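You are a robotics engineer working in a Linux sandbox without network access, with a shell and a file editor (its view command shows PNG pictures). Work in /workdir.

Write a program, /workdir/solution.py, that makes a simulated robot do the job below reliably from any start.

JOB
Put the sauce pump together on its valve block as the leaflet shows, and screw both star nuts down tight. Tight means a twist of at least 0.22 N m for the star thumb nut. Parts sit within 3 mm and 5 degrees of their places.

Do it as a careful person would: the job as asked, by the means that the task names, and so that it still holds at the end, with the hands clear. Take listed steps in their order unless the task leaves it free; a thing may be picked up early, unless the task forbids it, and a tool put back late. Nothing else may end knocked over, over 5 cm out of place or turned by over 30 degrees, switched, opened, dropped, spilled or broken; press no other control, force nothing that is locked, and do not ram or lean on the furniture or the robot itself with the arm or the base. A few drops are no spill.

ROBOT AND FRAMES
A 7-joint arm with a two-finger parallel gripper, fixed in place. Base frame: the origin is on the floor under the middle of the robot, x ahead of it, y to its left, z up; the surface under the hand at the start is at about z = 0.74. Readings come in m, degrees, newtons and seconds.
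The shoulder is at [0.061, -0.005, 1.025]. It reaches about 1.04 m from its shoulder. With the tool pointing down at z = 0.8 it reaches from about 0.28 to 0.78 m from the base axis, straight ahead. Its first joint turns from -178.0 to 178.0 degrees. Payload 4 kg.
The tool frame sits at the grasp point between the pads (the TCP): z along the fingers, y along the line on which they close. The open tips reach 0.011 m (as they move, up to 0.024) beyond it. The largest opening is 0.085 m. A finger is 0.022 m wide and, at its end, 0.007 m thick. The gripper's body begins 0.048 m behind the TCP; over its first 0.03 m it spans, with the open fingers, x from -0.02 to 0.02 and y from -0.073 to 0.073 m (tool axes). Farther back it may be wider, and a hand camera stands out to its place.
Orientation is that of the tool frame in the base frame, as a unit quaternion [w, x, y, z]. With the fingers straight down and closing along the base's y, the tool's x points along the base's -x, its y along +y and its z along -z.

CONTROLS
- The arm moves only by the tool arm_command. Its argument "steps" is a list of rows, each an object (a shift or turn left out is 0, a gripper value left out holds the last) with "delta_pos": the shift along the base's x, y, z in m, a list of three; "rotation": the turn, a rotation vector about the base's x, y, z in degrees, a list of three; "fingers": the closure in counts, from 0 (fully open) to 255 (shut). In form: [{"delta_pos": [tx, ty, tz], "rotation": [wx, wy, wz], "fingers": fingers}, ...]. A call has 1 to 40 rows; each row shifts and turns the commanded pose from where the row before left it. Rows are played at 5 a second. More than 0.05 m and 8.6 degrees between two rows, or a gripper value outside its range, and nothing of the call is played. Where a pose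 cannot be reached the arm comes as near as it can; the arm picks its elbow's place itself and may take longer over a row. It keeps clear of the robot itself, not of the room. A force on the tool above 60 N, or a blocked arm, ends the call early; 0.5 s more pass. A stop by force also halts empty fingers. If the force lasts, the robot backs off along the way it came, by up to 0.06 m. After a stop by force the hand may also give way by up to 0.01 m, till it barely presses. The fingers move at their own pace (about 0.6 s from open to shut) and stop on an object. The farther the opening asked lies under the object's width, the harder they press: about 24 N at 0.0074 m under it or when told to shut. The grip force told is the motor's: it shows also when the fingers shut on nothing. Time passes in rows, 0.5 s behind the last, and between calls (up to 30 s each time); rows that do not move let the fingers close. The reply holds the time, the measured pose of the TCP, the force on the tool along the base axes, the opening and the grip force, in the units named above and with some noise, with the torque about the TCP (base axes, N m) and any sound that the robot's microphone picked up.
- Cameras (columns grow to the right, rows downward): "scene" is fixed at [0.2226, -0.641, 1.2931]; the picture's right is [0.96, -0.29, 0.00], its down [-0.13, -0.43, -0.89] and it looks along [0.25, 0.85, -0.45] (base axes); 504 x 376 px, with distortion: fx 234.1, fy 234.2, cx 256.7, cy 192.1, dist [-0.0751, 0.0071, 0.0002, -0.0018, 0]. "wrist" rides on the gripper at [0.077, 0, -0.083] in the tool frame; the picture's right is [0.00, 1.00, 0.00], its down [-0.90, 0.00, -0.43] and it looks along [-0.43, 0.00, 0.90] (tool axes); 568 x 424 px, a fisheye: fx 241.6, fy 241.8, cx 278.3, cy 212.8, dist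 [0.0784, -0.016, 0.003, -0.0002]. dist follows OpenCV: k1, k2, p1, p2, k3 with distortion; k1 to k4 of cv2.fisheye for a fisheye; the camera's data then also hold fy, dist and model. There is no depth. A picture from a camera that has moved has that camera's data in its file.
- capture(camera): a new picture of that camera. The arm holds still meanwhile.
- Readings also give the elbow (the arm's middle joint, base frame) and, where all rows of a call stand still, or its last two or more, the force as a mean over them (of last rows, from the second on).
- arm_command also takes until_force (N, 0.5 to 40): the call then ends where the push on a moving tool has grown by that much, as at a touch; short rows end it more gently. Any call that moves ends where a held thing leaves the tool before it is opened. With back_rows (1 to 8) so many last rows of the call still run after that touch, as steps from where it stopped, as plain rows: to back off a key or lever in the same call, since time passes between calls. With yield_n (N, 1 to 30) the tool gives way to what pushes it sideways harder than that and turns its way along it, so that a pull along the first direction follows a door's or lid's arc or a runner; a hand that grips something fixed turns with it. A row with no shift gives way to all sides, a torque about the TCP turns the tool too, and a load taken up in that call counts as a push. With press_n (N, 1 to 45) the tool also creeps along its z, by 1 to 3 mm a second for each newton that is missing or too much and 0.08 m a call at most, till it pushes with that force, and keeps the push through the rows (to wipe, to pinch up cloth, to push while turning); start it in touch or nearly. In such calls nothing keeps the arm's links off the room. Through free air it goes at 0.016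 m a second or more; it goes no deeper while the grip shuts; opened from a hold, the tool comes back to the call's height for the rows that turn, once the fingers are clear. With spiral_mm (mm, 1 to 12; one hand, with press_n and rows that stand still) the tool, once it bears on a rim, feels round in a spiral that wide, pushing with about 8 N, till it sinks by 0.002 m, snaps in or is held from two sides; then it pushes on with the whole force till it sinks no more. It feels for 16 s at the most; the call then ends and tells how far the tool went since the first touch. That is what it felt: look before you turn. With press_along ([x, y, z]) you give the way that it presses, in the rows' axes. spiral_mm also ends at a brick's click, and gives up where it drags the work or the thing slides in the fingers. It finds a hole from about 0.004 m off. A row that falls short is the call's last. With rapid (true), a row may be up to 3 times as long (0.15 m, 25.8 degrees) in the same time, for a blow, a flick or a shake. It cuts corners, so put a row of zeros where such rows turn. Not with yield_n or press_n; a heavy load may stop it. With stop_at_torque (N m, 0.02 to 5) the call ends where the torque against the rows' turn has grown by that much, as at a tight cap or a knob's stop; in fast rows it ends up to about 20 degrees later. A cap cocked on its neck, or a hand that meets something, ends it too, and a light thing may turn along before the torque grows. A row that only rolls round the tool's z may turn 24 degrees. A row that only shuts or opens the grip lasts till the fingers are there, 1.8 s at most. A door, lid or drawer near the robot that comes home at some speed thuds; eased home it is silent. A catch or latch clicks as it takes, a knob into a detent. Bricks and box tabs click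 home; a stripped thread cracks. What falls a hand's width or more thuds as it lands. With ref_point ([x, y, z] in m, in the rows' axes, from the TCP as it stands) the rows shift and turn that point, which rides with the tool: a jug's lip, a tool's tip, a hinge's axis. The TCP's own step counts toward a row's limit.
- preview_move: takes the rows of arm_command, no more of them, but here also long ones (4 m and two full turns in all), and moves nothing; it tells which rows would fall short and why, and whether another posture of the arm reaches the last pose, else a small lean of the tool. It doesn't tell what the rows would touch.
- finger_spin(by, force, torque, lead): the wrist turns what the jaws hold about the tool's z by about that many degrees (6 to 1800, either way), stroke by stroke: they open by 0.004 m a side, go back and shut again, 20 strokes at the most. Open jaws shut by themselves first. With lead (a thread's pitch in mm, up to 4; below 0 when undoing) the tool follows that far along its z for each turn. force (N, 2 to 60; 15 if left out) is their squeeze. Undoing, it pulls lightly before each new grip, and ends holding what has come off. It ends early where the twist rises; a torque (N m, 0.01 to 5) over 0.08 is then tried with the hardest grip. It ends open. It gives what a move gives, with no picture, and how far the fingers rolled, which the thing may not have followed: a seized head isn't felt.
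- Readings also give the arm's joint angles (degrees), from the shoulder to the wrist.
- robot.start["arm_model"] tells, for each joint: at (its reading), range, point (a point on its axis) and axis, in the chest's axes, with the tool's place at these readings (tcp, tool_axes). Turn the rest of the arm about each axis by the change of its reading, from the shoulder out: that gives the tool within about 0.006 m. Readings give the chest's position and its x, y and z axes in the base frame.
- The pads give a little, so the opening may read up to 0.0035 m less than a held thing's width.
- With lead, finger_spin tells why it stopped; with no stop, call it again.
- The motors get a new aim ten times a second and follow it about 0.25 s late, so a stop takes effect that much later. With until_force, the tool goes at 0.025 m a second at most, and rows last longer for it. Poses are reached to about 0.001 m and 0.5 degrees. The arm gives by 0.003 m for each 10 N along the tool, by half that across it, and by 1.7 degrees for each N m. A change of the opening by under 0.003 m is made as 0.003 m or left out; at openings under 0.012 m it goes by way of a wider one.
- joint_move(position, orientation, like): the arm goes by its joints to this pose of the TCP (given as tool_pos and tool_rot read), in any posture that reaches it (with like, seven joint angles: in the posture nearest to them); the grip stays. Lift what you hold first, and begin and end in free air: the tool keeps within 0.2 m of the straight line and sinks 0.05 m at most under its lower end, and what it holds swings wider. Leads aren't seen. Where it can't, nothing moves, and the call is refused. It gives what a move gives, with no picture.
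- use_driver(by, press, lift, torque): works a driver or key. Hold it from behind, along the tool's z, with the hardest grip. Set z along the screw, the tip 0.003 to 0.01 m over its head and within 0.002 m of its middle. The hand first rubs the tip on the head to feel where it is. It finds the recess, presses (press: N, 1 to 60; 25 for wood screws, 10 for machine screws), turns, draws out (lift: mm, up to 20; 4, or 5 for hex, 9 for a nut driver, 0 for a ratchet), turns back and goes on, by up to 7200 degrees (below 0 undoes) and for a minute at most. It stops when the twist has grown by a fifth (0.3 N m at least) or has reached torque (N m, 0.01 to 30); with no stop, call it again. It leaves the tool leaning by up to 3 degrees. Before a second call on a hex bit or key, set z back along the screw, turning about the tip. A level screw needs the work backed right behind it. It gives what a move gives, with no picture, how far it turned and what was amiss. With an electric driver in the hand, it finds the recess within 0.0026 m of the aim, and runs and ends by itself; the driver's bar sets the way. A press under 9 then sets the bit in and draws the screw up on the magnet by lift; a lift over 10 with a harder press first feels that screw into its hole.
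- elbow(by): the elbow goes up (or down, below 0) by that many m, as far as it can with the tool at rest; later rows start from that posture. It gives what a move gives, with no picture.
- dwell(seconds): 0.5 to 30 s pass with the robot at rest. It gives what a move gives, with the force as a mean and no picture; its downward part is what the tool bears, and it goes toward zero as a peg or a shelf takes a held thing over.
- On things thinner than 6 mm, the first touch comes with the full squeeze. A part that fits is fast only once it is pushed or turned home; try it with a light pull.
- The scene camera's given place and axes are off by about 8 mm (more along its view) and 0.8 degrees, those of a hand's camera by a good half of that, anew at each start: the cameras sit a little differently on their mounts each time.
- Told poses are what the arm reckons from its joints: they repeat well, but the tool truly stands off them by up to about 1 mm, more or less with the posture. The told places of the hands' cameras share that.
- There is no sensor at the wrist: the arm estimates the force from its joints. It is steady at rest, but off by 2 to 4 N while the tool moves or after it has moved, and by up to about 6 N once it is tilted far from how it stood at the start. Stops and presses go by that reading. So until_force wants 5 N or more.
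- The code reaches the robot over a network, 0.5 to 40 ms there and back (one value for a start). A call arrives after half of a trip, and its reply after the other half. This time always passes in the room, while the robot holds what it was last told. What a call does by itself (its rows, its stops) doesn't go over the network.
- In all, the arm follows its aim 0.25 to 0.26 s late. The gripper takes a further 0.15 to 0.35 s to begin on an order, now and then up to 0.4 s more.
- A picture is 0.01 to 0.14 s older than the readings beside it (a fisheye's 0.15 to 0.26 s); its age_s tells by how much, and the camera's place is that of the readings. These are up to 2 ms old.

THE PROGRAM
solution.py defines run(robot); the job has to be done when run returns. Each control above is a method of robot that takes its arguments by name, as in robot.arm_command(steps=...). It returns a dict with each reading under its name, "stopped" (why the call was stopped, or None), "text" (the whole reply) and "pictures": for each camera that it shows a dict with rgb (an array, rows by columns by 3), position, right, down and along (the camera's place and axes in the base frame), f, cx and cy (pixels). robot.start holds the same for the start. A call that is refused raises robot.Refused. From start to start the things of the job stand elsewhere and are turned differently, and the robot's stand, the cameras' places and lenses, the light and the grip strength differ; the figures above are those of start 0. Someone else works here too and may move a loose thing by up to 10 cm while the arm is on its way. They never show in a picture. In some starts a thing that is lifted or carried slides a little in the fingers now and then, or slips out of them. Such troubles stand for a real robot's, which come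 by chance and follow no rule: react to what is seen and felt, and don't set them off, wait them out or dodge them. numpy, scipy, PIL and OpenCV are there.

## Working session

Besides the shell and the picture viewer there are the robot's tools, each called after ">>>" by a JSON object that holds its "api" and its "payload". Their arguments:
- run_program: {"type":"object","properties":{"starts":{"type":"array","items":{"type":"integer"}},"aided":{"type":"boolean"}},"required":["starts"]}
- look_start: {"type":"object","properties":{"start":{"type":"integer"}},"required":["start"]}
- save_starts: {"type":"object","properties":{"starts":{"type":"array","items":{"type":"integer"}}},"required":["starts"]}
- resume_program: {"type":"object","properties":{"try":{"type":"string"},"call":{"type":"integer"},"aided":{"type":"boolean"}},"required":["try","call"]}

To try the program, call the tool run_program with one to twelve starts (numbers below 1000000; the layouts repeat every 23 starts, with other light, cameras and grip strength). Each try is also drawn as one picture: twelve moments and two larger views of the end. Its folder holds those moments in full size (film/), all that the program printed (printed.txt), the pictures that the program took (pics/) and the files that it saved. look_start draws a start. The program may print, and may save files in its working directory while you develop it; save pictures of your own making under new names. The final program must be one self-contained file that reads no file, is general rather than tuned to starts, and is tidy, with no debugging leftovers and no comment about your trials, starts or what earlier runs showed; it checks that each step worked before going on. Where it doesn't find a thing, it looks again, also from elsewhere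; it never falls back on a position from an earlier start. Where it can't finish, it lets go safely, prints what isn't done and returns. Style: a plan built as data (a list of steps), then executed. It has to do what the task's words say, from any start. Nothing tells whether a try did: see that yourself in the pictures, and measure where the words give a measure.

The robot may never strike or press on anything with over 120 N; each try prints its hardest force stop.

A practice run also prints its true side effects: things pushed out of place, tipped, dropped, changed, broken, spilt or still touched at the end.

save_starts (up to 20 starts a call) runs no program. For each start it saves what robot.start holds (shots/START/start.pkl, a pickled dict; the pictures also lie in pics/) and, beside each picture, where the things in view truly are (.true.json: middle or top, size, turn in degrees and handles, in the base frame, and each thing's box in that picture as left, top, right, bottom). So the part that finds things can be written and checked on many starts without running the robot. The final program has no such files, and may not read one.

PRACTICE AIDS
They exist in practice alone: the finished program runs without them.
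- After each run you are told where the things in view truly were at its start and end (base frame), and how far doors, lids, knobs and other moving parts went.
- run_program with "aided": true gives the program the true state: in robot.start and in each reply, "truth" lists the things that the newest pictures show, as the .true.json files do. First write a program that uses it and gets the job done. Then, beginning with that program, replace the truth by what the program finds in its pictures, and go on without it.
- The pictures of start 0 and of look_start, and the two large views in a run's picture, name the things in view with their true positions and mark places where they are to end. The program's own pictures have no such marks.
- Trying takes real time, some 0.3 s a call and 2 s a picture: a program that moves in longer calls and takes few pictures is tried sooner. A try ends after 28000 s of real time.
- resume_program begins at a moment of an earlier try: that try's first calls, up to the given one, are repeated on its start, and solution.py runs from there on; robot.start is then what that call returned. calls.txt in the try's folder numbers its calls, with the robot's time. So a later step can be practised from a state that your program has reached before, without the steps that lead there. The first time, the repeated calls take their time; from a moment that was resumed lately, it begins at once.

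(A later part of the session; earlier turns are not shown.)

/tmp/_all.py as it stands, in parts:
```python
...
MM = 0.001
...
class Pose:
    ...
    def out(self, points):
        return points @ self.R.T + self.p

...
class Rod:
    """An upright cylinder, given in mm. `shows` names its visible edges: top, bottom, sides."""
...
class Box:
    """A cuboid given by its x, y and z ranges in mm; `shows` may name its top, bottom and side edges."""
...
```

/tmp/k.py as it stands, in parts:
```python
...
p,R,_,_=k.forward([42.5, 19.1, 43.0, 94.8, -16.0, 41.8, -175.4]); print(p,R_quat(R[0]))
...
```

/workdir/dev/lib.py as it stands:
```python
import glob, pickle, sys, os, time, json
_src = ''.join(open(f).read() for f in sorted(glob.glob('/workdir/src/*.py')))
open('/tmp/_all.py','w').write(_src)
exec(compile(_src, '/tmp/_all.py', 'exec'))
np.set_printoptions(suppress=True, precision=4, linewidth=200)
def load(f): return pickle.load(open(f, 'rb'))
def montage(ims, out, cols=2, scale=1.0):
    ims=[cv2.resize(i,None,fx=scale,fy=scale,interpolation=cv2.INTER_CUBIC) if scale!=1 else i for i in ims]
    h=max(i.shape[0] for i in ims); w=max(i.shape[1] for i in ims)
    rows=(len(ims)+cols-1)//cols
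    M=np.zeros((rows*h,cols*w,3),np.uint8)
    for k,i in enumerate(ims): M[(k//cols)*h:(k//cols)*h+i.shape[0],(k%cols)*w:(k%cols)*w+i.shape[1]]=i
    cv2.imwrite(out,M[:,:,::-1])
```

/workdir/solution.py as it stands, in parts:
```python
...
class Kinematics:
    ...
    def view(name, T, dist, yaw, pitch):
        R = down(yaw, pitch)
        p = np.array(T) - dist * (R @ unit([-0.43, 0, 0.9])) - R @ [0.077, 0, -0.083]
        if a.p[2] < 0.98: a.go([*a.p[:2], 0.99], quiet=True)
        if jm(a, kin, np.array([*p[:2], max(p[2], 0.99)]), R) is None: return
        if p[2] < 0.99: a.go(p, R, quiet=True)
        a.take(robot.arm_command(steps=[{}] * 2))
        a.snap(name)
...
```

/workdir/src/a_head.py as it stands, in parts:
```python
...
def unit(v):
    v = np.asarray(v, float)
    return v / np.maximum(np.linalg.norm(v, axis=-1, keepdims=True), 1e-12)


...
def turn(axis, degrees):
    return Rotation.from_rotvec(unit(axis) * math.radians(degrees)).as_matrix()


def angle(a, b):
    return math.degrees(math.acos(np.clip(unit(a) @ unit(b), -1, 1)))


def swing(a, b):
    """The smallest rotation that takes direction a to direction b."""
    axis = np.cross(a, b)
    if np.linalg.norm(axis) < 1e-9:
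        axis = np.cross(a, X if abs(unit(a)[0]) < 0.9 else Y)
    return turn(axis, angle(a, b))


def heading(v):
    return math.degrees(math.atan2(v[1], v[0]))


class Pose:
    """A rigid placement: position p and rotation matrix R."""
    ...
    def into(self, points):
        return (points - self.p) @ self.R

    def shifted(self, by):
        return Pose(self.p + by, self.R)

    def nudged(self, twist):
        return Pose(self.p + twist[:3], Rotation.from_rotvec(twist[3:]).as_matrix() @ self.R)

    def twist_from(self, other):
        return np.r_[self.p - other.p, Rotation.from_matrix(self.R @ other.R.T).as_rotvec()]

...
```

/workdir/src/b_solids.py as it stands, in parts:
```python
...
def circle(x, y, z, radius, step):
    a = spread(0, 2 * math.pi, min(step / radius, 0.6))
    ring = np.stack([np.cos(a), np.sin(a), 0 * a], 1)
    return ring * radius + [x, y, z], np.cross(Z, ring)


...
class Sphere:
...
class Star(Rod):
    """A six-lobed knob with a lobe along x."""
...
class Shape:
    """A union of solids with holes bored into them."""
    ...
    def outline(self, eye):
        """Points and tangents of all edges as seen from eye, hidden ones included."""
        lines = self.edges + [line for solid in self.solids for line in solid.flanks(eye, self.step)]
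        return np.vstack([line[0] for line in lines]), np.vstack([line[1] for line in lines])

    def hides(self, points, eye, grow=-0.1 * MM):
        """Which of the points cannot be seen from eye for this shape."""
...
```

View /workdir/view/a.png

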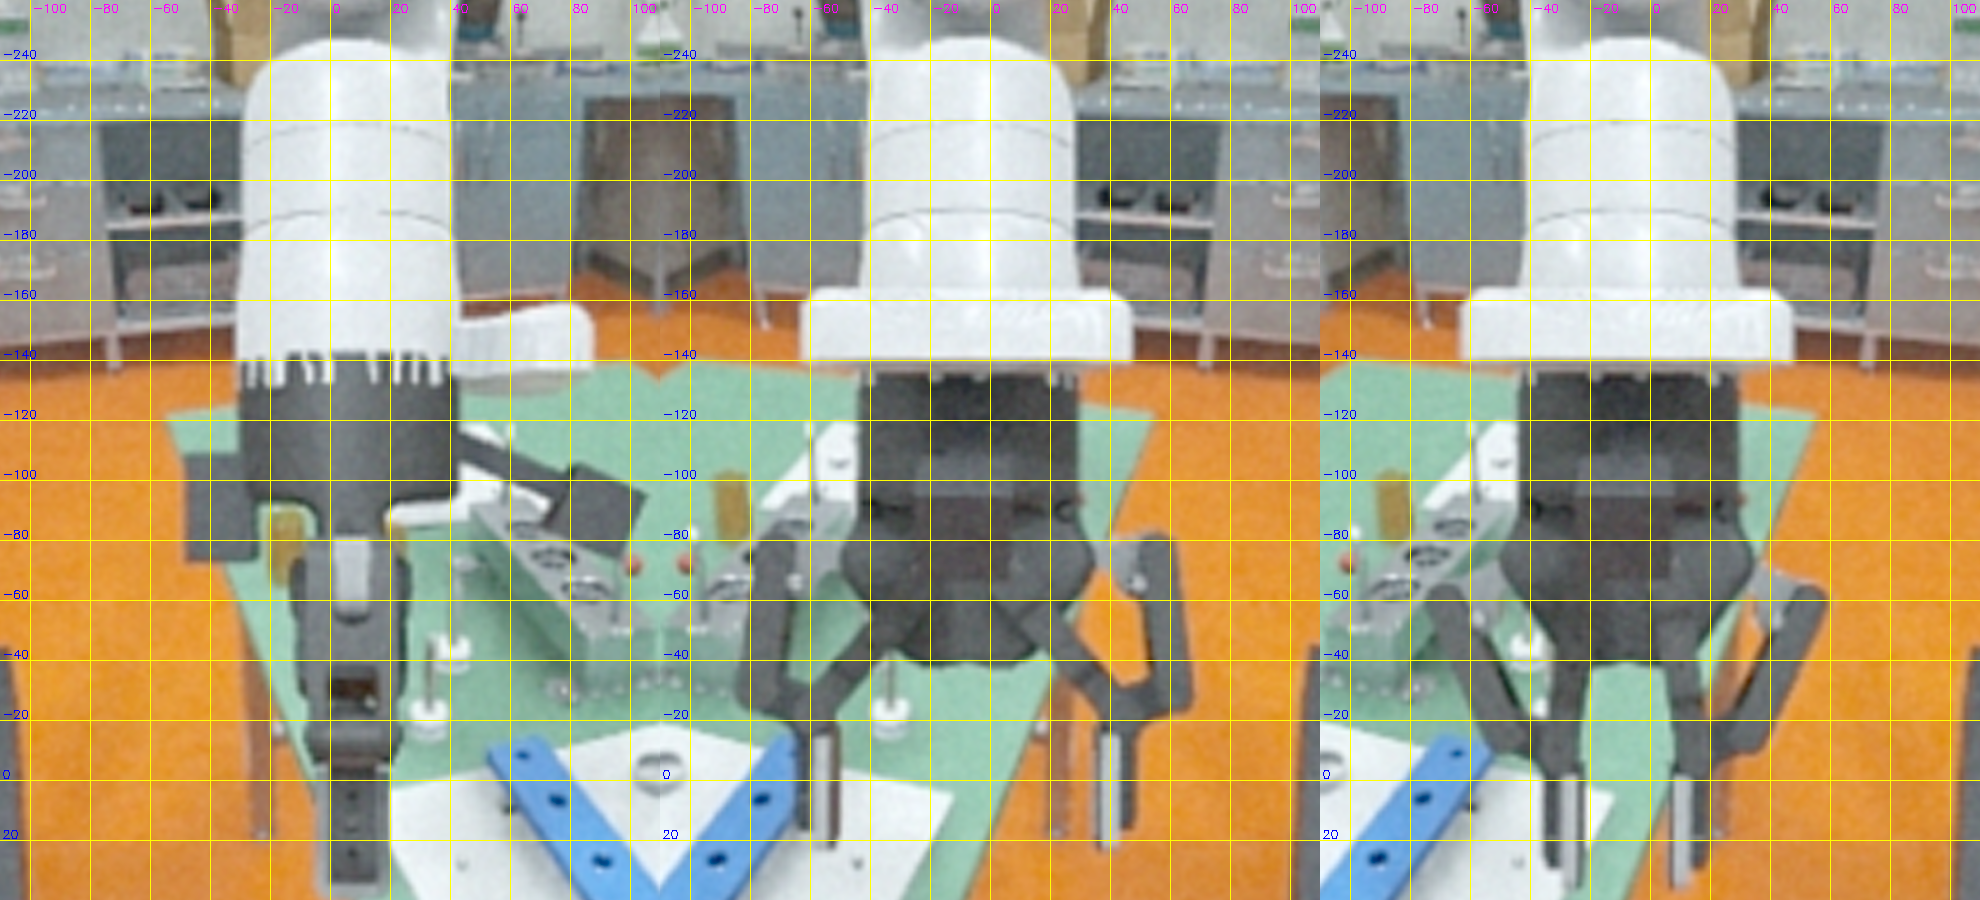

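```bash
cd /workdir; cat > src/c_shapes.py <<'EOF'
# ---------------------------------------------------------------- the hand and the parts (mm)

def tip_depth(opening):
    """How far the fingertips reach beyond the TCP; they swing outward on parallel links."""
    return math.sqrt(0.0575**2 - (opening / 2 - 0.0057)**2) - 0.033


def link(a, b, width, thickness):
    a, b = np.array([0, *a]), np.array([0, *b])
    return Box((-width / 2, width / 2), (-thickness / 2, thickness / 2), (0, np.linalg.norm(b - a)), '',
               Pose(a * MM, swing(Z, b - a)))


def finger_solids(opening):
    half, tip = opening / 2 / MM, tip_depth(opening) / MM
    knuckle = (62 - 7 * (1 - half / 42.5)**2, tip - 100 + 7 * (1 - half / 42.5))
    solids = []
    for s in (1, -1):
        solids += [Box((-11, 11), (s * half, s * (half + 7)), (tip - 37.5, tip), ''),
                   Box((-8, 8), (s * (half + 7), s * (half + 13)), (tip - 42, tip - 6), ''),
                   Box((-14, 14), (s * (half + 1), s * (half + 18)), (tip - 52, tip - 39), ''),
                   Box((-14, 14), (s * (half + 18), s * (half + 31)), (tip - 57, tip - 44), ''),
                   link((s * (half + 25), tip - 51), (s * knuckle[0], knuckle[1]), 28, 13),
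                   link((s * 13, -78), (s * (half + 7.5), tip - 45), 39, 12),
                   link((s * 31, -84), (s * (knuckle[0] + 5), knuckle[1]), 28, 14)]
    return solids


PALM = [Box((-15, 15), (-21, 21), (-70, -49), ''), Box((-17, 17), (-36, 36), (-80, -62), ''),
        Box((-17, 17), (-43, 43), (-104, -72), '')]
WRIST = [Rod(78, -180, -102, shows=''), Rod(84, -350, -180, shows=''),
         Box((-57, -28), (-18, 18), (-121, -81), ''),
         Box((62, 100), (-15, 15), (-118, -78), ''), Box((35, 65), (-8, 8), (-130, -102), ''),
         Box((30, 84), (-47, 47), (-172, -138), '')]


EOF
cat > src/d_view.py <<'EOF'
# ---------------------------------------------------------------- pictures

class Mount:
    """How the hand camera really sits, relative to its told place."""

    def __init__(self):
        self.error = Pose()


class View:
    """One picture of the hand camera."""

    def __init__(self, picture, mount, tool, opening):
        self.rgb = np.ascontiguousarray(picture['rgb'][:, :, :3])
        self.smooth = cv2.GaussianBlur(self.rgb.astype(np.float32), (0, 0), 0.6)
        axes = np.stack([picture['right'], picture['down'], picture['along']], 1)
        self.told = Pose(picture['position'], Rotation.from_matrix(axes).as_matrix())
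        self.mount, self.tool, self.opening = mount, tool, opening
        self.slack = np.zeros(3)
        self.focal = np.array([picture['f'], picture.get('fy', picture['f'])])
        self.centre = np.array([picture['cx'], picture['cy']])
        self.size = np.array(self.rgb.shape[1::-1])
        self.lens = np.array(picture.get('dist', np.zeros(4)), float)[:4]
        self.hand = Shape(finger_solids(opening) + PALM, step=40 * MM)

    @property
    def pose(self):
        return (self.told @ self.mount.error).shifted(self.slack)

    def bend(self, theta):
        t = theta * theta
        return theta * (1 + t * (self.lens[0] + t * (self.lens[1] + t * (self.lens[2] + t * self.lens[3]))))

    def project(self, points):
        c = self.pose.into(points)
        off = np.maximum(np.hypot(c[..., 0], c[..., 1]), 1e-9)
        theta = np.minimum(np.arctan2(off, c[..., 2]), 1.6)
        return c[..., :2] * (self.bend(theta) / off)[..., None] * self.focal + self.centre

    def rays(self, pixels):
        flat = (np.asarray(pixels, float) - self.centre) / self.focal
        table = np.linspace(0, 1.6, 400)
        theta = np.interp(np.linalg.norm(flat, axis=-1), self.bend(table), table)[..., None]
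        return np.concatenate([unit(flat) * np.sin(theta), np.cos(theta)], -1) @ self.pose.R.T

    def onto(self, pixels, z):
        rays, eye = self.rays(pixels), self.pose.p
        return eye + rays * ((z - eye[2]) / np.minimum(rays[..., 2], -1e-3))[..., None]

    def frames(self, pixels, border=4):
        """Whether pixels lie inside the picture and inside the lens's circle."""
        inside = np.all((pixels >= border) & (pixels <= self.size - 1 - border), -1)
        return inside & (np.linalg.norm(pixels - self.centre, axis=-1) < self.size[0] / 2 - 8 - border)

    def behind_hand(self, points, grow=2 * MM):
        return self.hand.hides(self.tool.into(points), self.tool.into(self.pose.p), grow)

    def sample(self, image, pixels):
        flat = pixels.reshape(-1, 2).astype(np.float32)
        count = len(flat)
        flat = np.vstack([flat, np.zeros((-count % 1024, 2), np.float32)]).reshape(-1, 1024, 2)
        values = cv2.remap(image, flat, None, cv2.INTER_LINEAR, borderMode=cv2.BORDER_REPLICATE)
        return values.reshape(-1, *image.shape[2:])[:count].reshape(pixels.shape[:-1] + image.shape[2:])


def visible_edges(thing, view, others=()):
    """The thing's edge points that this view shows: own coordinates, pixels and image normals."""
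    eye = view.pose.p
    points, tangents = thing.shape.outline(thing.pose.into(eye))
    world = thing.pose.out(points)
    pixels = view.project(world)
    keep = np.flatnonzero(view.frames(pixels))
    if len(keep):
        keep = keep[~thing.shape.hides(points[keep], thing.pose.into(eye))]
        keep = keep[~view.behind_hand(world[keep])]
    sight = unit(thing.pose.p - eye)
    for other in others:
        aside = np.linalg.norm(np.cross(other.pose.p - eye, sight))
        if other is not thing and len(keep) and aside < other.shape.reach + thing.shape.reach:
            keep = keep[~other.shape.hides(other.pose.into(world[keep]), other.pose.into(eye))]
    along = view.project(world[keep] + 1e-4 * tangents[keep] @ thing.pose.R.T) - pixels[keep]
    length = np.linalg.norm(along, axis=1) * 1e4 * thing.shape.step
    return keep, points[keep], pixels[keep], unit(along)[:, ::-1] * [1, -1], length


def find_edges(view, image, pixels, normals, reach):
    """For each edge point, the offset along its normal to the best step in the image, and that step's size."""
    offsets = np.arange(-reach - 1, reach + 1.01, 0.5)
    line = pixels[:, None] + offsets[:, None] * normals[:, None]
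    side = (normals[:, ::-1] * [1, -1])[:, None]
    profile = (view.sample(image, line) + view.sample(image, line + side) + view.sample(image, line - side)) / 3
    step = profile[:, 2:] - profile[:, :-2]
    step = np.sqrt((step * step).reshape(len(pixels), len(offsets) - 2, -1).mean(2))
    left, middle, right = step[:, :-2], step[:, 1:-1], step[:, 2:]
    offsets = offsets[2:-2]
    merit = np.where((middle >= left) & (middle > right), middle, 0) * np.exp(-0.7 * (offsets / reach)**2)
    rows, best = np.arange(len(pixels)), merit.argmax(1)
    left, middle, right = left[rows, best], middle[rows, best], right[rows, best]
    fraction = np.clip((left - right) / np.minimum(left - 2 * middle + right, -1e-6) / 2, -0.5, 0.5)
    return offsets[best] + fraction / 2, np.where(merit[rows, best] > 0, middle, 0)


EOF
cat > dev/geo.py <<'EOF'
exec(open('/workdir/dev/lib.py').read())
class T0:
    def __init__(s, name, build, params, pose, free, sig):
        s.name=name; s.build=build; s.params=dict(params); s.pose=pose; s.free=free; s.sig=np.array(sig,float); s.shape=build(**s.params); s.pose0=pose
def getviews(files, mount):
    V=[]
    for f in files:
        d=load(f); v=View(d['pic'],mount,Pose(d['p'],d['R']),d['opening']); v.name=os.path.basename(f)[:-4]; V.append(v)
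    return V
def joint(things, views, mount, reaches, slack=0.4*MM, maxd=0.33, shape_free=True):
    for L in reaches:
        idx={}; n=6
        for v in views: idx[id(v)]=n; n+=3
        for t in things: idx[id(t)]=n; n+=6+len(t.free)
        H=np.zeros((n,n)); b=np.zeros(n); stats={}
        for t in things:
            alt=[t.build(**{**t.params,k:t.params[k]+1e-3}) for k in t.free]
            for v in views:
                if np.linalg.norm(v.pose.p-t.pose.p)>maxd+ (0.1 if t.shape.reach>0.1 else 0): continue
                keep,P,uv,N,ln=visible_edges(t,v,things)
                if len(keep)<8: continue
                off,st=find_edges(v,v.smooth,uv,N,L)
                w=np.clip(st/10,0,1)**2*np.clip(ln/3,0,1)/(1+(off/(0.3*L))**2)/0.5**2
                W=t.pose.out(P)
                g=np.stack([((v.project(W+1e-5*e)-uv)*N).sum(1)/1e-5 for e in np.eye(3)],1)
                J=np.zeros((len(P),n)); c=v.pose
                J[:,0:3]=-g@v.told.R; J[:,3:6]=-np.cross(W-c.p,g)@v.told.R
                i=idx[id(v)]; J[:,i:i+3]=-g
                i=idx[id(t)]; J[:,i:i+3]=g; J[:,i+3:i+6]=np.cross(W-t.pose.p,g)
                for k,a in enumerate(alt):
                    P2=a.outline(t.pose.into(c.p))[0][keep]
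                    J[:,i+6+k]=(((P2-P)@t.pose.R.T)*g).sum(1)/1e-3
                H+=J.T@(J*w[:,None]); b+=J.T@(w*off)
                s=stats.setdefault(t.name,[0,0,0]); s[0]+=(w*off**2).sum(); s[1]+=w.sum(); s[2]+=len(w)
        def prior(i,sig,cur):
            for k,(s_,c_) in enumerate(zip(sig,cur)): H[i+k,i+k]+=1/s_**2; b[i+k]-=c_/s_**2
        prior(0,[5*MM]*3+[0.01]*3,mount.error.twist_from(Pose()))
        for v in views: prior(idx[id(v)],[slack]*3,v.slack)
        for t in things:
            prior(idx[id(t)],t.sig,t.pose.twist_from(t.pose0)); prior(idx[id(t)]+6,[2 if shape_free else 1e-5]*len(t.free),[0]*len(t.free))
        x=np.linalg.solve(H,b)
        mount.error=mount.error.nudged(x[:6])
        for v in views: v.slack=v.slack+x[idx[id(v)]:][:3]
        for t in things:
            i=idx[id(t)]; t.pose=t.pose.nudged(x[i:i+6])
            for k,key in enumerate(t.free): t.params[key]+=x[i+6+k]
            t.shape=t.build(**t.params)
    print('mount',mount.error.twist_from(Pose())*[1000,1000,1000,57.3,57.3,57.3],'slack rms',np.std([v.slack for v in views],0)*1000)
    for t in things:
        s=stats.get(t.name,[0,1,1])
        print(t.name,t.pose.p,'yaw %.2f tilt %.2f'%(heading(t.pose.R[:,0]),angle(t.pose.axis,Z)),{k:round(float(t.params[k]),2) for k in t.free},'rms %.2f w %.2f'%(math.sqrt(s[0]/s[1]),s[1]/s[2]/4))
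def draw(v,things,scale=3,crop=None):
    im=cv2.resize(v.rgb,None,fx=scale,fy=scale,interpolation=cv2.INTER_CUBIC)
    for t in things:
        keep,P,uv,N,ln=visible_edges(t,v,things)
        for p in uv: cv2.circle(im,tuple(np.round(((p+.5)*scale-.5)*8).astype(int)),6,(255,0,255),-1,cv2.LINE_AA,3)
    if crop is not None:
        c=v.project(np.array(crop[0],float)); r=crop[1]
        x,y=[int(np.clip(c[k]-r[k],0,v.size[k]-2*r[k])*scale) for k in (0,1)]
        im=im[y:y+int(2*r[1]*scale),x:x+int(2*r[0]*scale)]
    return im
FLAT=[.05,.05,1e-4,1e-5,1e-5,1e-4]; FLATY=[.05,.05,1e-4,1e-5,1e-5,1]
def at(x,y,z,yaw=0): return Pose([x,y,z],turn(Z,yaw))
ball=lambda d:Shape([Sphere(d)],step=1.5*MM)
ring=lambda d,i,h:Shape([Rod(d,-h/2,h/2,shows='tb')],[Rod(i,-h/2,h/2,shows='tb')])
cyl=lambda d,i,h:Shape([Rod(d,0,h)],[Rod(i,0,h,shows='t')])
pis=lambda d,h,o0,o1,rd,top:Shape([Rod(d,0,h),Rod(d+0.01,o0,o1,shows='tb'),Rod(rd,h,top)])
yoke=lambda L,W,H,a,b,da,db:Shape([Box((-L/2,L/2),(-W/2,W/2),(0,H))],[Rod(da,0,H,x,shows='t') for x in (-a,0,a)]+[Rod(db,0,H,x,shows='t') for x in (-b,b)])
nut=lambda d,w,z0,z1,hub:Shape([Star(d,w,z0,z1),Rod(hub,0,z0,shows='bs')])
EOF
cat > /tmp/g.py <<'EOF'
exec(open('/workdir/dev/geo.py').read())
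m=Mount(); V=getviews(sorted(f for f in glob.glob('runs/005_start0/*.pkl') if 'hand' not in f),m)
th=[T0('ball%d'%i,ball,dict(d=22),at(*p),['d'],FLAT) for i,p in enumerate([[0.419,0.414,0.751],[0.494,0.343,0.759],[0.757,0.164,0.751]])]
th+=[T0('ring%d'%i,ring,dict(d=39,i=25,h=5),at(*p),['d','i','h'],[.05,.05,.002,1e-5,1e-5,1e-4]) for i,p in enumerate([[0.621,0.507,0.7605],[0.616,0.432,0.7605],[0.612,0.357,0.7605]])]
th+=[T0('cyl%d'%i,cyl,dict(d=40,i=33,h=70),at(*p,0.74),['d','i','h'],FLAT) for i,p in enumerate([[0.43,0.256],[0.515,0.204],[0.746,0.242]])]
th+=[T0('pis%d'%i,pis,dict(d=31,h=18,o0=7.5,o1=10.5,rd=9,top=89),at(*p,0.74),['d','h','o0','o1','rd','top'],FLAT) for i,p in enumerate([[0.481,-0.001],[0.531,0.076]])]
th+=[T0('yoke',yoke,dict(L=248,W=46,H=14,a=54,b=108,da=12,db=10),at(0.527,-0.19,0.758,-88),['L','W','H','a','b','da','db'],FLATY)]
th+=[T0('nut%d'%i,nut,dict(d=34,w=28,z0=9,z1=20,hub=16),at(*p),['d','w','z0','z1'],FLATY) for i,p in enumerate([[0.729,-0.056,0.74,40],[0.431,-0.32,0.748,-137]])]
t=time.time()
joint(th,V,m,[10,10,8,6,5,4],shape_free=False,slack=1e-5)
joint(th,V,m,[4,3,3,2,2,2]); print(time.time()-t)
pickle.dump((m.error.p,m.error.R,[v.slack for v in V],[(t.params,t.pose.p,t.pose.R) for t in th]),open('dev/cal0.pkl','wb'))
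D={v.name:v for v in V}
ims=[draw(D[n],th,5,(th[k].pose.p+[0,0,dz],(48,60))) for n,k,dz in [('p00',9,.04),('p01',9,.04),('c00',6,.04),('r01',3,0),('n00',13,.01),('n01',13,.01),('y00',11,0),('c01',6,.04)]]
montage(ims,'view/a.png',4)
# ortho views of the block
ims=[]
for z in (0.79,0.80,0.81):
  for n in ('b04','b10','b06'):
    v=D[n]; yy,xx=np.meshgrid(np.arange(-0.01,0.29,.0005),np.arange(0.58,0.72,.0005))
    ims.append(v.sample(v.rgb,v.project(np.stack([xx,yy,0*xx+z],-1))))
montage(ims,'view/b.png',3)
EOF
python3 /tmp/g.py
```

```text
mount [ 4.3245  3.9702 -1.9705 -0.2413  0.4402  0.1791] slack rms [0.0104 0.0062 0.0079]
ball0 [0.4172 0.4141 0.7508] yaw 0.00 tilt 0.00 {'d': 22.0} rms 0.76 w 0.43
ball1 [0.4933 0.3429 0.7588] yaw 0.00 tilt 0.00 {'d': 22.0} rms 0.79 w 0.43
ball2 [0.757  0.1637 0.7509] yaw -0.00 tilt 0.00 {'d': 22.0} rms 0.51 w 0.36
ring0 [0.6203 0.5055 0.7625] yaw -0.00 tilt 0.00 {'d': 39.0, 'i': 25.0, 'h': 5.0} rms 0.98 w 0.32
ring1 [0.6144 0.4299 0.7665] yaw 0.00 tilt 0.00 {'d': 39.0, 'i': 25.0, 'h': 5.0} rms 1.42 w 0.22
ring2 [0.611  0.3576 0.7626] yaw -0.00 tilt 0.00 {'d': 39.0, 'i': 25.0, 'h': 5.0} rms 1.31 w 0.25
cyl0 [0.4297 0.2562 0.7399] yaw 0.00 tilt 0.00 {'d': 40.0, 'i': 33.0, 'h': 70.0} rms 0.96 w 0.36
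cyl1 [0.5149 0.2031 0.7398] yaw -0.00 tilt 0.00 {'d': 40.0, 'i': 33.0, 'h': 70.0} rms 0.91 w 0.33
cyl2 [0.7456 0.2414 0.74  ] yaw -0.00 tilt 0.00 {'d': 40.0, 'i': 33.0, 'h': 70.0} rms 0.89 w 0.30
pis0 [ 0.4806 -0.0014  0.7419] yaw 0.00 tilt 0.00 {'d': 31.0, 'h': 18.0, 'o0': 7.5, 'o1': 10.5, 'rd': 9.0, 'top': 89.0} rms 0.77 w 0.40
pis1 [0.5316 0.0754 0.7417] yaw 0.00 tilt 0.00 {'d': 31.0, 'h': 18.0, 'o0': 7.5, 'o1': 10.5, 'rd': 9.0, 'top': 89.0} rms 0.81 w 0.37
yoke [ 0.5272 -0.1908  0.7573] yaw -87.47 tilt 0.00 {'L': 248.0, 'W': 46.0, 'H': 14.0, 'a': 54.0, 'b': 108.0, 'da': 12.0, 'db': 10.0} rms 0.69 w 0.47
nut0 [ 0.729  -0.0564  0.7396] yaw 64.58 tilt 0.00 {'d': 34.0, 'w': 28.0, 'z0': 9.0, 'z1': 20.0} rms 0.91 w 0.34
nut1 [ 0.4315 -0.3205  0.7478] yaw -145.86 tilt 0.00 {'d': 34.0, 'w': 28.0, 'z0': 9.0, 'z1': 20.0} rms 1.47 w 0.27
mount [ 4.7906  4.7163 -1.5691 -0.0773  0.3743  0.2648] slack rms [0.191  0.249  0.3436]
ball0 [0.4187 0.4128 0.7509] yaw 0.00 tilt 0.00 {'d': 20.94} rms 0.24 w 0.52
ball1 [0.4939 0.3427 0.7587] yaw 0.00 tilt 0.00 {'d': 21.06} rms 0.27 w 0.52
ball2 [0.7571 0.1636 0.7509] yaw 0.00 tilt 0.00 {'d': 20.86} rms 0.14 w 0.40
ring0 [0.6209 0.5059 0.7597] yaw 0.00 tilt 0.00 {'d': 38.87, 'i': 24.69, 'h': 4.31} rms 0.25 w 0.45
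ring1 [0.6163 0.4314 0.7644] yaw -0.00 tilt 0.00 {'d': 38.27, 'i': 24.22, 'h': 4.96} rms 0.40 w 0.34
ring2 [0.6118 0.3565 0.7599] yaw 0.00 tilt 0.00 {'d': 38.79, 'i': 24.84, 'h': 4.25} rms 0.27 w 0.47
cyl0 [0.4297 0.2559 0.74  ] yaw 0.00 tilt 0.00 {'d': 39.48, 'i': 32.05, 'h': 68.96} rms 0.37 w 0.40
cyl1 [0.515  0.2032 0.74  ] yaw -0.00 tilt 0.00 {'d': 39.42, 'i': 31.19, 'h': 68.87} rms 0.31 w 0.38
cyl2 [0.7458 0.2411 0.74  ] yaw 0.00 tilt 0.00 {'d': 39.55, 'i': 39.53, 'h': 68.8} rms 0.25 w 0.35
pis0 [ 0.4807 -0.0013  0.7404] yaw 0.00 tilt 0.00 {'d': 30.05, 'h': 19.93, 'o0': 11.55, 'o1': 11.55, 'rd': 9.68, 'top': 90.13} rms 0.31 w 0.43
pis1 [0.5315 0.0757 0.7402] yaw 0.00 tilt 0.00 {'d': 30.08, 'h': 19.96, 'o0': 11.98, 'o1': 11.98, 'rd': 9.64, 'top': 90.77} rms 0.33 w 0.40
yoke [ 0.5269 -0.1908  0.7579] yaw -87.55 tilt 0.00 {'L': 247.6, 'W': 45.53, 'H': 13.35, 'a': 57.68, 'b': 107.54, 'da': 12.14, 'db': 9.19} rms 0.32 w 0.49
nut0 [ 0.7291 -0.0562  0.74  ] yaw 69.53 tilt 0.00 {'d': 32.32, 'w': 26.25, 'z0': 7.42, 'z1': 19.27} rms 0.43 w 0.34
nut1 [ 0.4311 -0.3208  0.7479] yaw -167.29 tilt 0.00 {'d': 32.58, 'w': 28.09, 'z0': 8.48, 'z1': 18.83} rms 0.62 w 0.36
5.064315319061279
```

View /workdir/view/a.png

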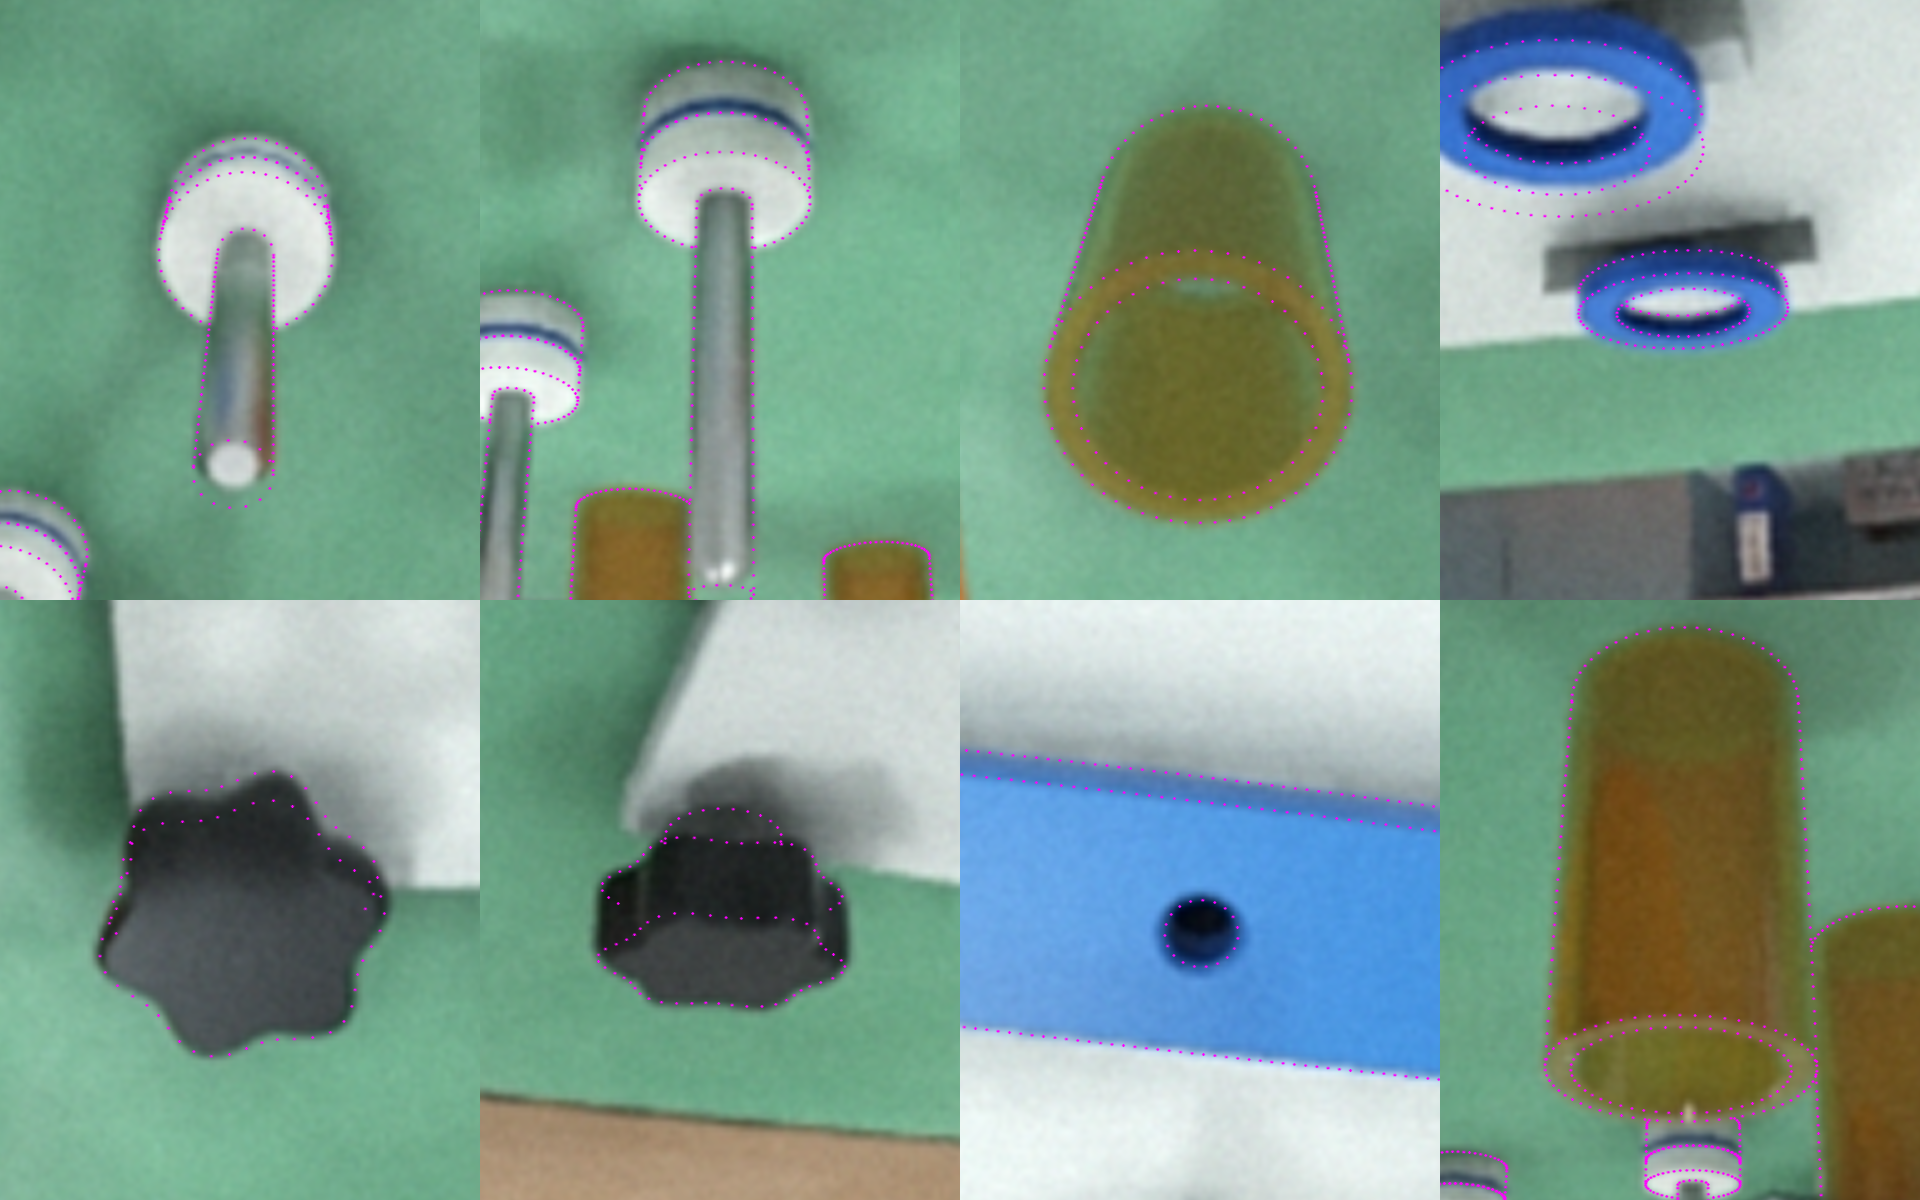

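View /workdir/view/b.png

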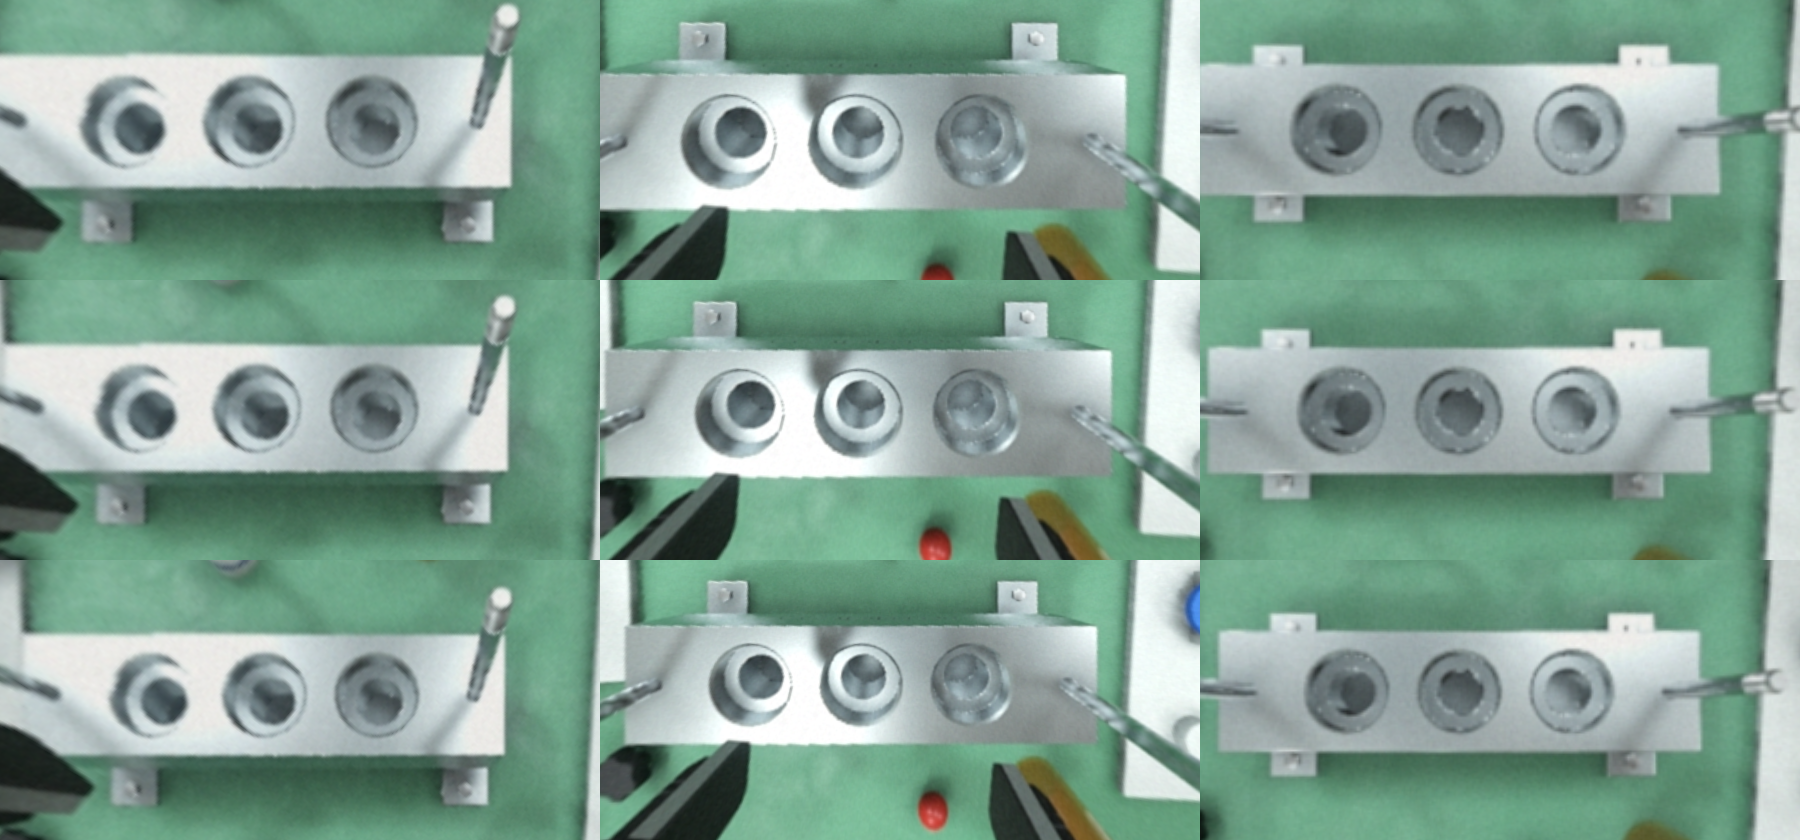

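```bash
cd /workdir; cat > /tmp/g2.py <<'EOF'
exec(open('/workdir/dev/geo.py').read())
m=Mount(); V=getviews(sorted(f for f in glob.glob('runs/005_start0/*.pkl') if 'hand' not in f),m)
p,R,sl,ts=load('dev/cal0.pkl'); m.error=Pose(p,R)
for v,s in zip(V,sl): v.slack=s
th=[T0('ball%d'%i,ball,dict(d=21),at(*p),['d'],FLAT) for i,p in enumerate([[0.419,0.413,0.751],[0.494,0.343,0.759],[0.757,0.164,0.751]])]
th+=[T0('ring%d'%i,ring,dict(d=39,i=25,h=5),at(*p),['d','i','h'],[.05,.05,.002,1e-5,1e-5,1e-4]) for i,p in enumerate([[0.621,0.506,0.760],[0.616,0.4315,0.760],[0.612,0.3565,0.760]])]
th+=[T0('cyl%d'%i,cyl,dict(d=39.5,i=32,h=69.5),at(*p,0.74),['d','i','h'],FLAT) for i,p in enumerate([[0.43,0.256],[0.515,0.2035],[0.746,0.2415]])]
pis=lambda d,h,o,rd,top,td:Shape([Rod(d,0,h),Rod(rd,h,top-3,shows='bs'),Rod(td,top-3,top,shows='t')])
th+=[T0('pis%d'%i,pis,dict(d=30,h=20,o=10,rd=10,top=89,td=7),at(*p,0.74),['d','h','rd','top','td'],FLAT) for i,p in enumerate([[0.481,-0.001],[0.5315,0.076]])]
th+=[T0('yoke',yoke,dict(L=248,W=46,H=14,a=58,b=108,da=12,db=9),at(0.527,-0.1908,0.758,-87.5),['L','W','H','a','b','da','db'],FLATY)]
th+=[T0('nut%d'%i,nut,dict(d=33,w=27,z0=8,z1=20,hub=16),at(*p),['d','w','z0','z1','hub'],FLATY) for i,p in enumerate([[0.729,-0.056,0.74,70],[0.431,-0.3207,0.748,-167]])]
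def block(L,W,H,z0,a,d,dep,di,s,sd,sh,fw,fl,fx,ft):
    return Shape([Box((-L/2,L/2),(-W/2,W/2),(z0,H),'ts')]+[Rod(sd,H,sh,x,shows='ts') for x in (-s,s)]+[Box((k*fx,k*(fx+fl)),(-fw/2,fw/2),(0,ft),'t') for k in (-1,1)],
      [Rod(d,H-dep,H,x,shows='t') for x in (-a,0,a)]+[Rod(di,H-dep-20,H-dep,x,shows='t') for x in (-a,0,a)])
P=dict(L=250,W=62,H=60,z0=25,a=58,d=42,dep=10,di=24,s=108,sd=8,sh=160,fw=104,fl=28,fx=97,ft=4)
b=T0('block',block,P,at(0.645,0.119,0.74,90),list(P),FLATY); th.append(b)
joint(th,V,m,[5,4,4],shape_free=False)
joint(th,V,m,[5,5,4,4,3,3,2,2,2])
pickle.dump((m.error.p,m.error.R,[v.slack for v in V],[(t.params,t.pose.p,t.pose.R) for t in th]),open('dev/cal1.pkl','wb'))
D={v.name:v for v in V}
ims=[draw(D[n],[b],2.4,(b.pose.p+[0,0,.07],(200,110))) for n in ('b10','b09','b04','b08')]
montage(ims,'view/a.png',2)
ims=[]
for n,c,yaw in (('r04',[0.628,0.431,0.748],-94),('y03',[0.542,-0.189,0.748],-88)):
  for dz in (0.008,):
    v=D[n]; xx,yy=np.meshgrid(np.arange(-0.15,0.15,1/3000),np.arange(-0.15,0.15,1/3000))
    im=v.sample(v.rgb,v.project(at(*c,yaw).out(np.stack([xx,yy,0*xx+dz],-1))))
    for g in range(-140,150,20):
        cv2.line(im,((g+150)*3,0),((g+150)*3,900),(255,255,0),1); cv2.putText(im,str(g),((g+150)*3+2,12),0,0.4,(255,0,255),1)
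        cv2.line(im,(0,(g+150)*3),(900,(g+150)*3),(255,255,0),1); cv2.putText(im,str(g),(2,(g+150)*3-2),0,0.4,(0,0,255),1)
    ims.append(im)
montage(ims,'view/b.png',2)
EOF
python3 /tmp/g2.py | tail -16
```

```text
mount [ 4.7133  4.5707 -1.54   -0.0954  0.3967  0.2406] slack rms [0.1827 0.2452 0.3827]
ball0 [0.4186 0.4126 0.7509] yaw 0.00 tilt 0.00 {'d': 20.92} rms 0.25 w 0.51
ball1 [0.4937 0.3427 0.7587] yaw 0.00 tilt 0.00 {'d': 21.01} rms 0.23 w 0.54
ball2 [0.757  0.1637 0.7509] yaw 0.00 tilt 0.00 {'d': 20.85} rms 0.15 w 0.40
ring0 [0.6207 0.5061 0.7594] yaw 0.00 tilt 0.00 {'d': 38.91, 'i': 24.75, 'h': 4.31} rms 0.24 w 0.45
ring1 [0.6163 0.4313 0.7596] yaw -0.00 tilt 0.00 {'d': 38.58, 'i': 24.63, 'h': 4.28} rms 0.23 w 0.52
ring2 [0.6117 0.3566 0.7597] yaw -0.00 tilt 0.00 {'d': 38.83, 'i': 24.84, 'h': 4.22} rms 0.26 w 0.48
cyl0 [0.4296 0.2559 0.74  ] yaw 0.00 tilt 0.00 {'d': 39.49, 'i': 30.84, 'h': 68.69} rms 0.34 w 0.42
cyl1 [0.515  0.2032 0.7399] yaw -0.00 tilt 0.00 {'d': 39.44, 'i': 31.17, 'h': 68.82} rms 0.32 w 0.38
cyl2 [0.7457 0.2411 0.74  ] yaw 0.00 tilt 0.00 {'d': 39.55, 'i': 39.53, 'h': 68.75} rms 0.25 w 0.35
pis0 [ 0.4807 -0.0014  0.7404] yaw 0.00 tilt 0.00 {'d': 30.13, 'h': 19.86, 'rd': 9.71, 'top': 87.94, 'td': 5.71} rms 0.32 w 0.42
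pis1 [0.5315 0.0757 0.7403] yaw -0.00 tilt 0.00 {'d': 30.13, 'h': 19.91, 'rd': 9.7, 'top': 88.04, 'td': 6.08} rms 0.31 w 0.41
yoke [ 0.527  -0.1908  0.7578] yaw -87.51 tilt 0.00 {'L': 247.46, 'W': 45.54, 'H': 13.34, 'a': 57.98, 'b': 107.62, 'da': 11.93, 'db': 9.01} rms 0.32 w 0.49
nut0 [ 0.7293 -0.0563  0.74  ] yaw 69.54 tilt 0.00 {'d': 32.28, 'w': 26.16, 'z0': 7.04, 'z1': 19.04, 'hub': 20.44} rms 0.43 w 0.35
nut1 [ 0.4312 -0.321   0.748 ] yaw -167.54 tilt 0.00 {'d': 32.75, 'w': 26.17, 'z0': 7.6, 'z1': 18.86, 'hub': 20.62} rms 0.50 w 0.44
block [0.6452 0.1194 0.74  ] yaw 90.06 tilt 0.00 {'L': 247.88, 'W': 62.14, 'H': 62.86, 'z0': 24.97, 'a': 58.0, 'd': 43.49, 'dep': 10.88, 'di': 24.98, 's': 107.95, 'sd': 7.38, 'sh': 161.93, 'fw': 103.49, 'fl': 29.42, 'fx': 93.35, 'ft': 2.66} rms 0.34 w 0.39
```

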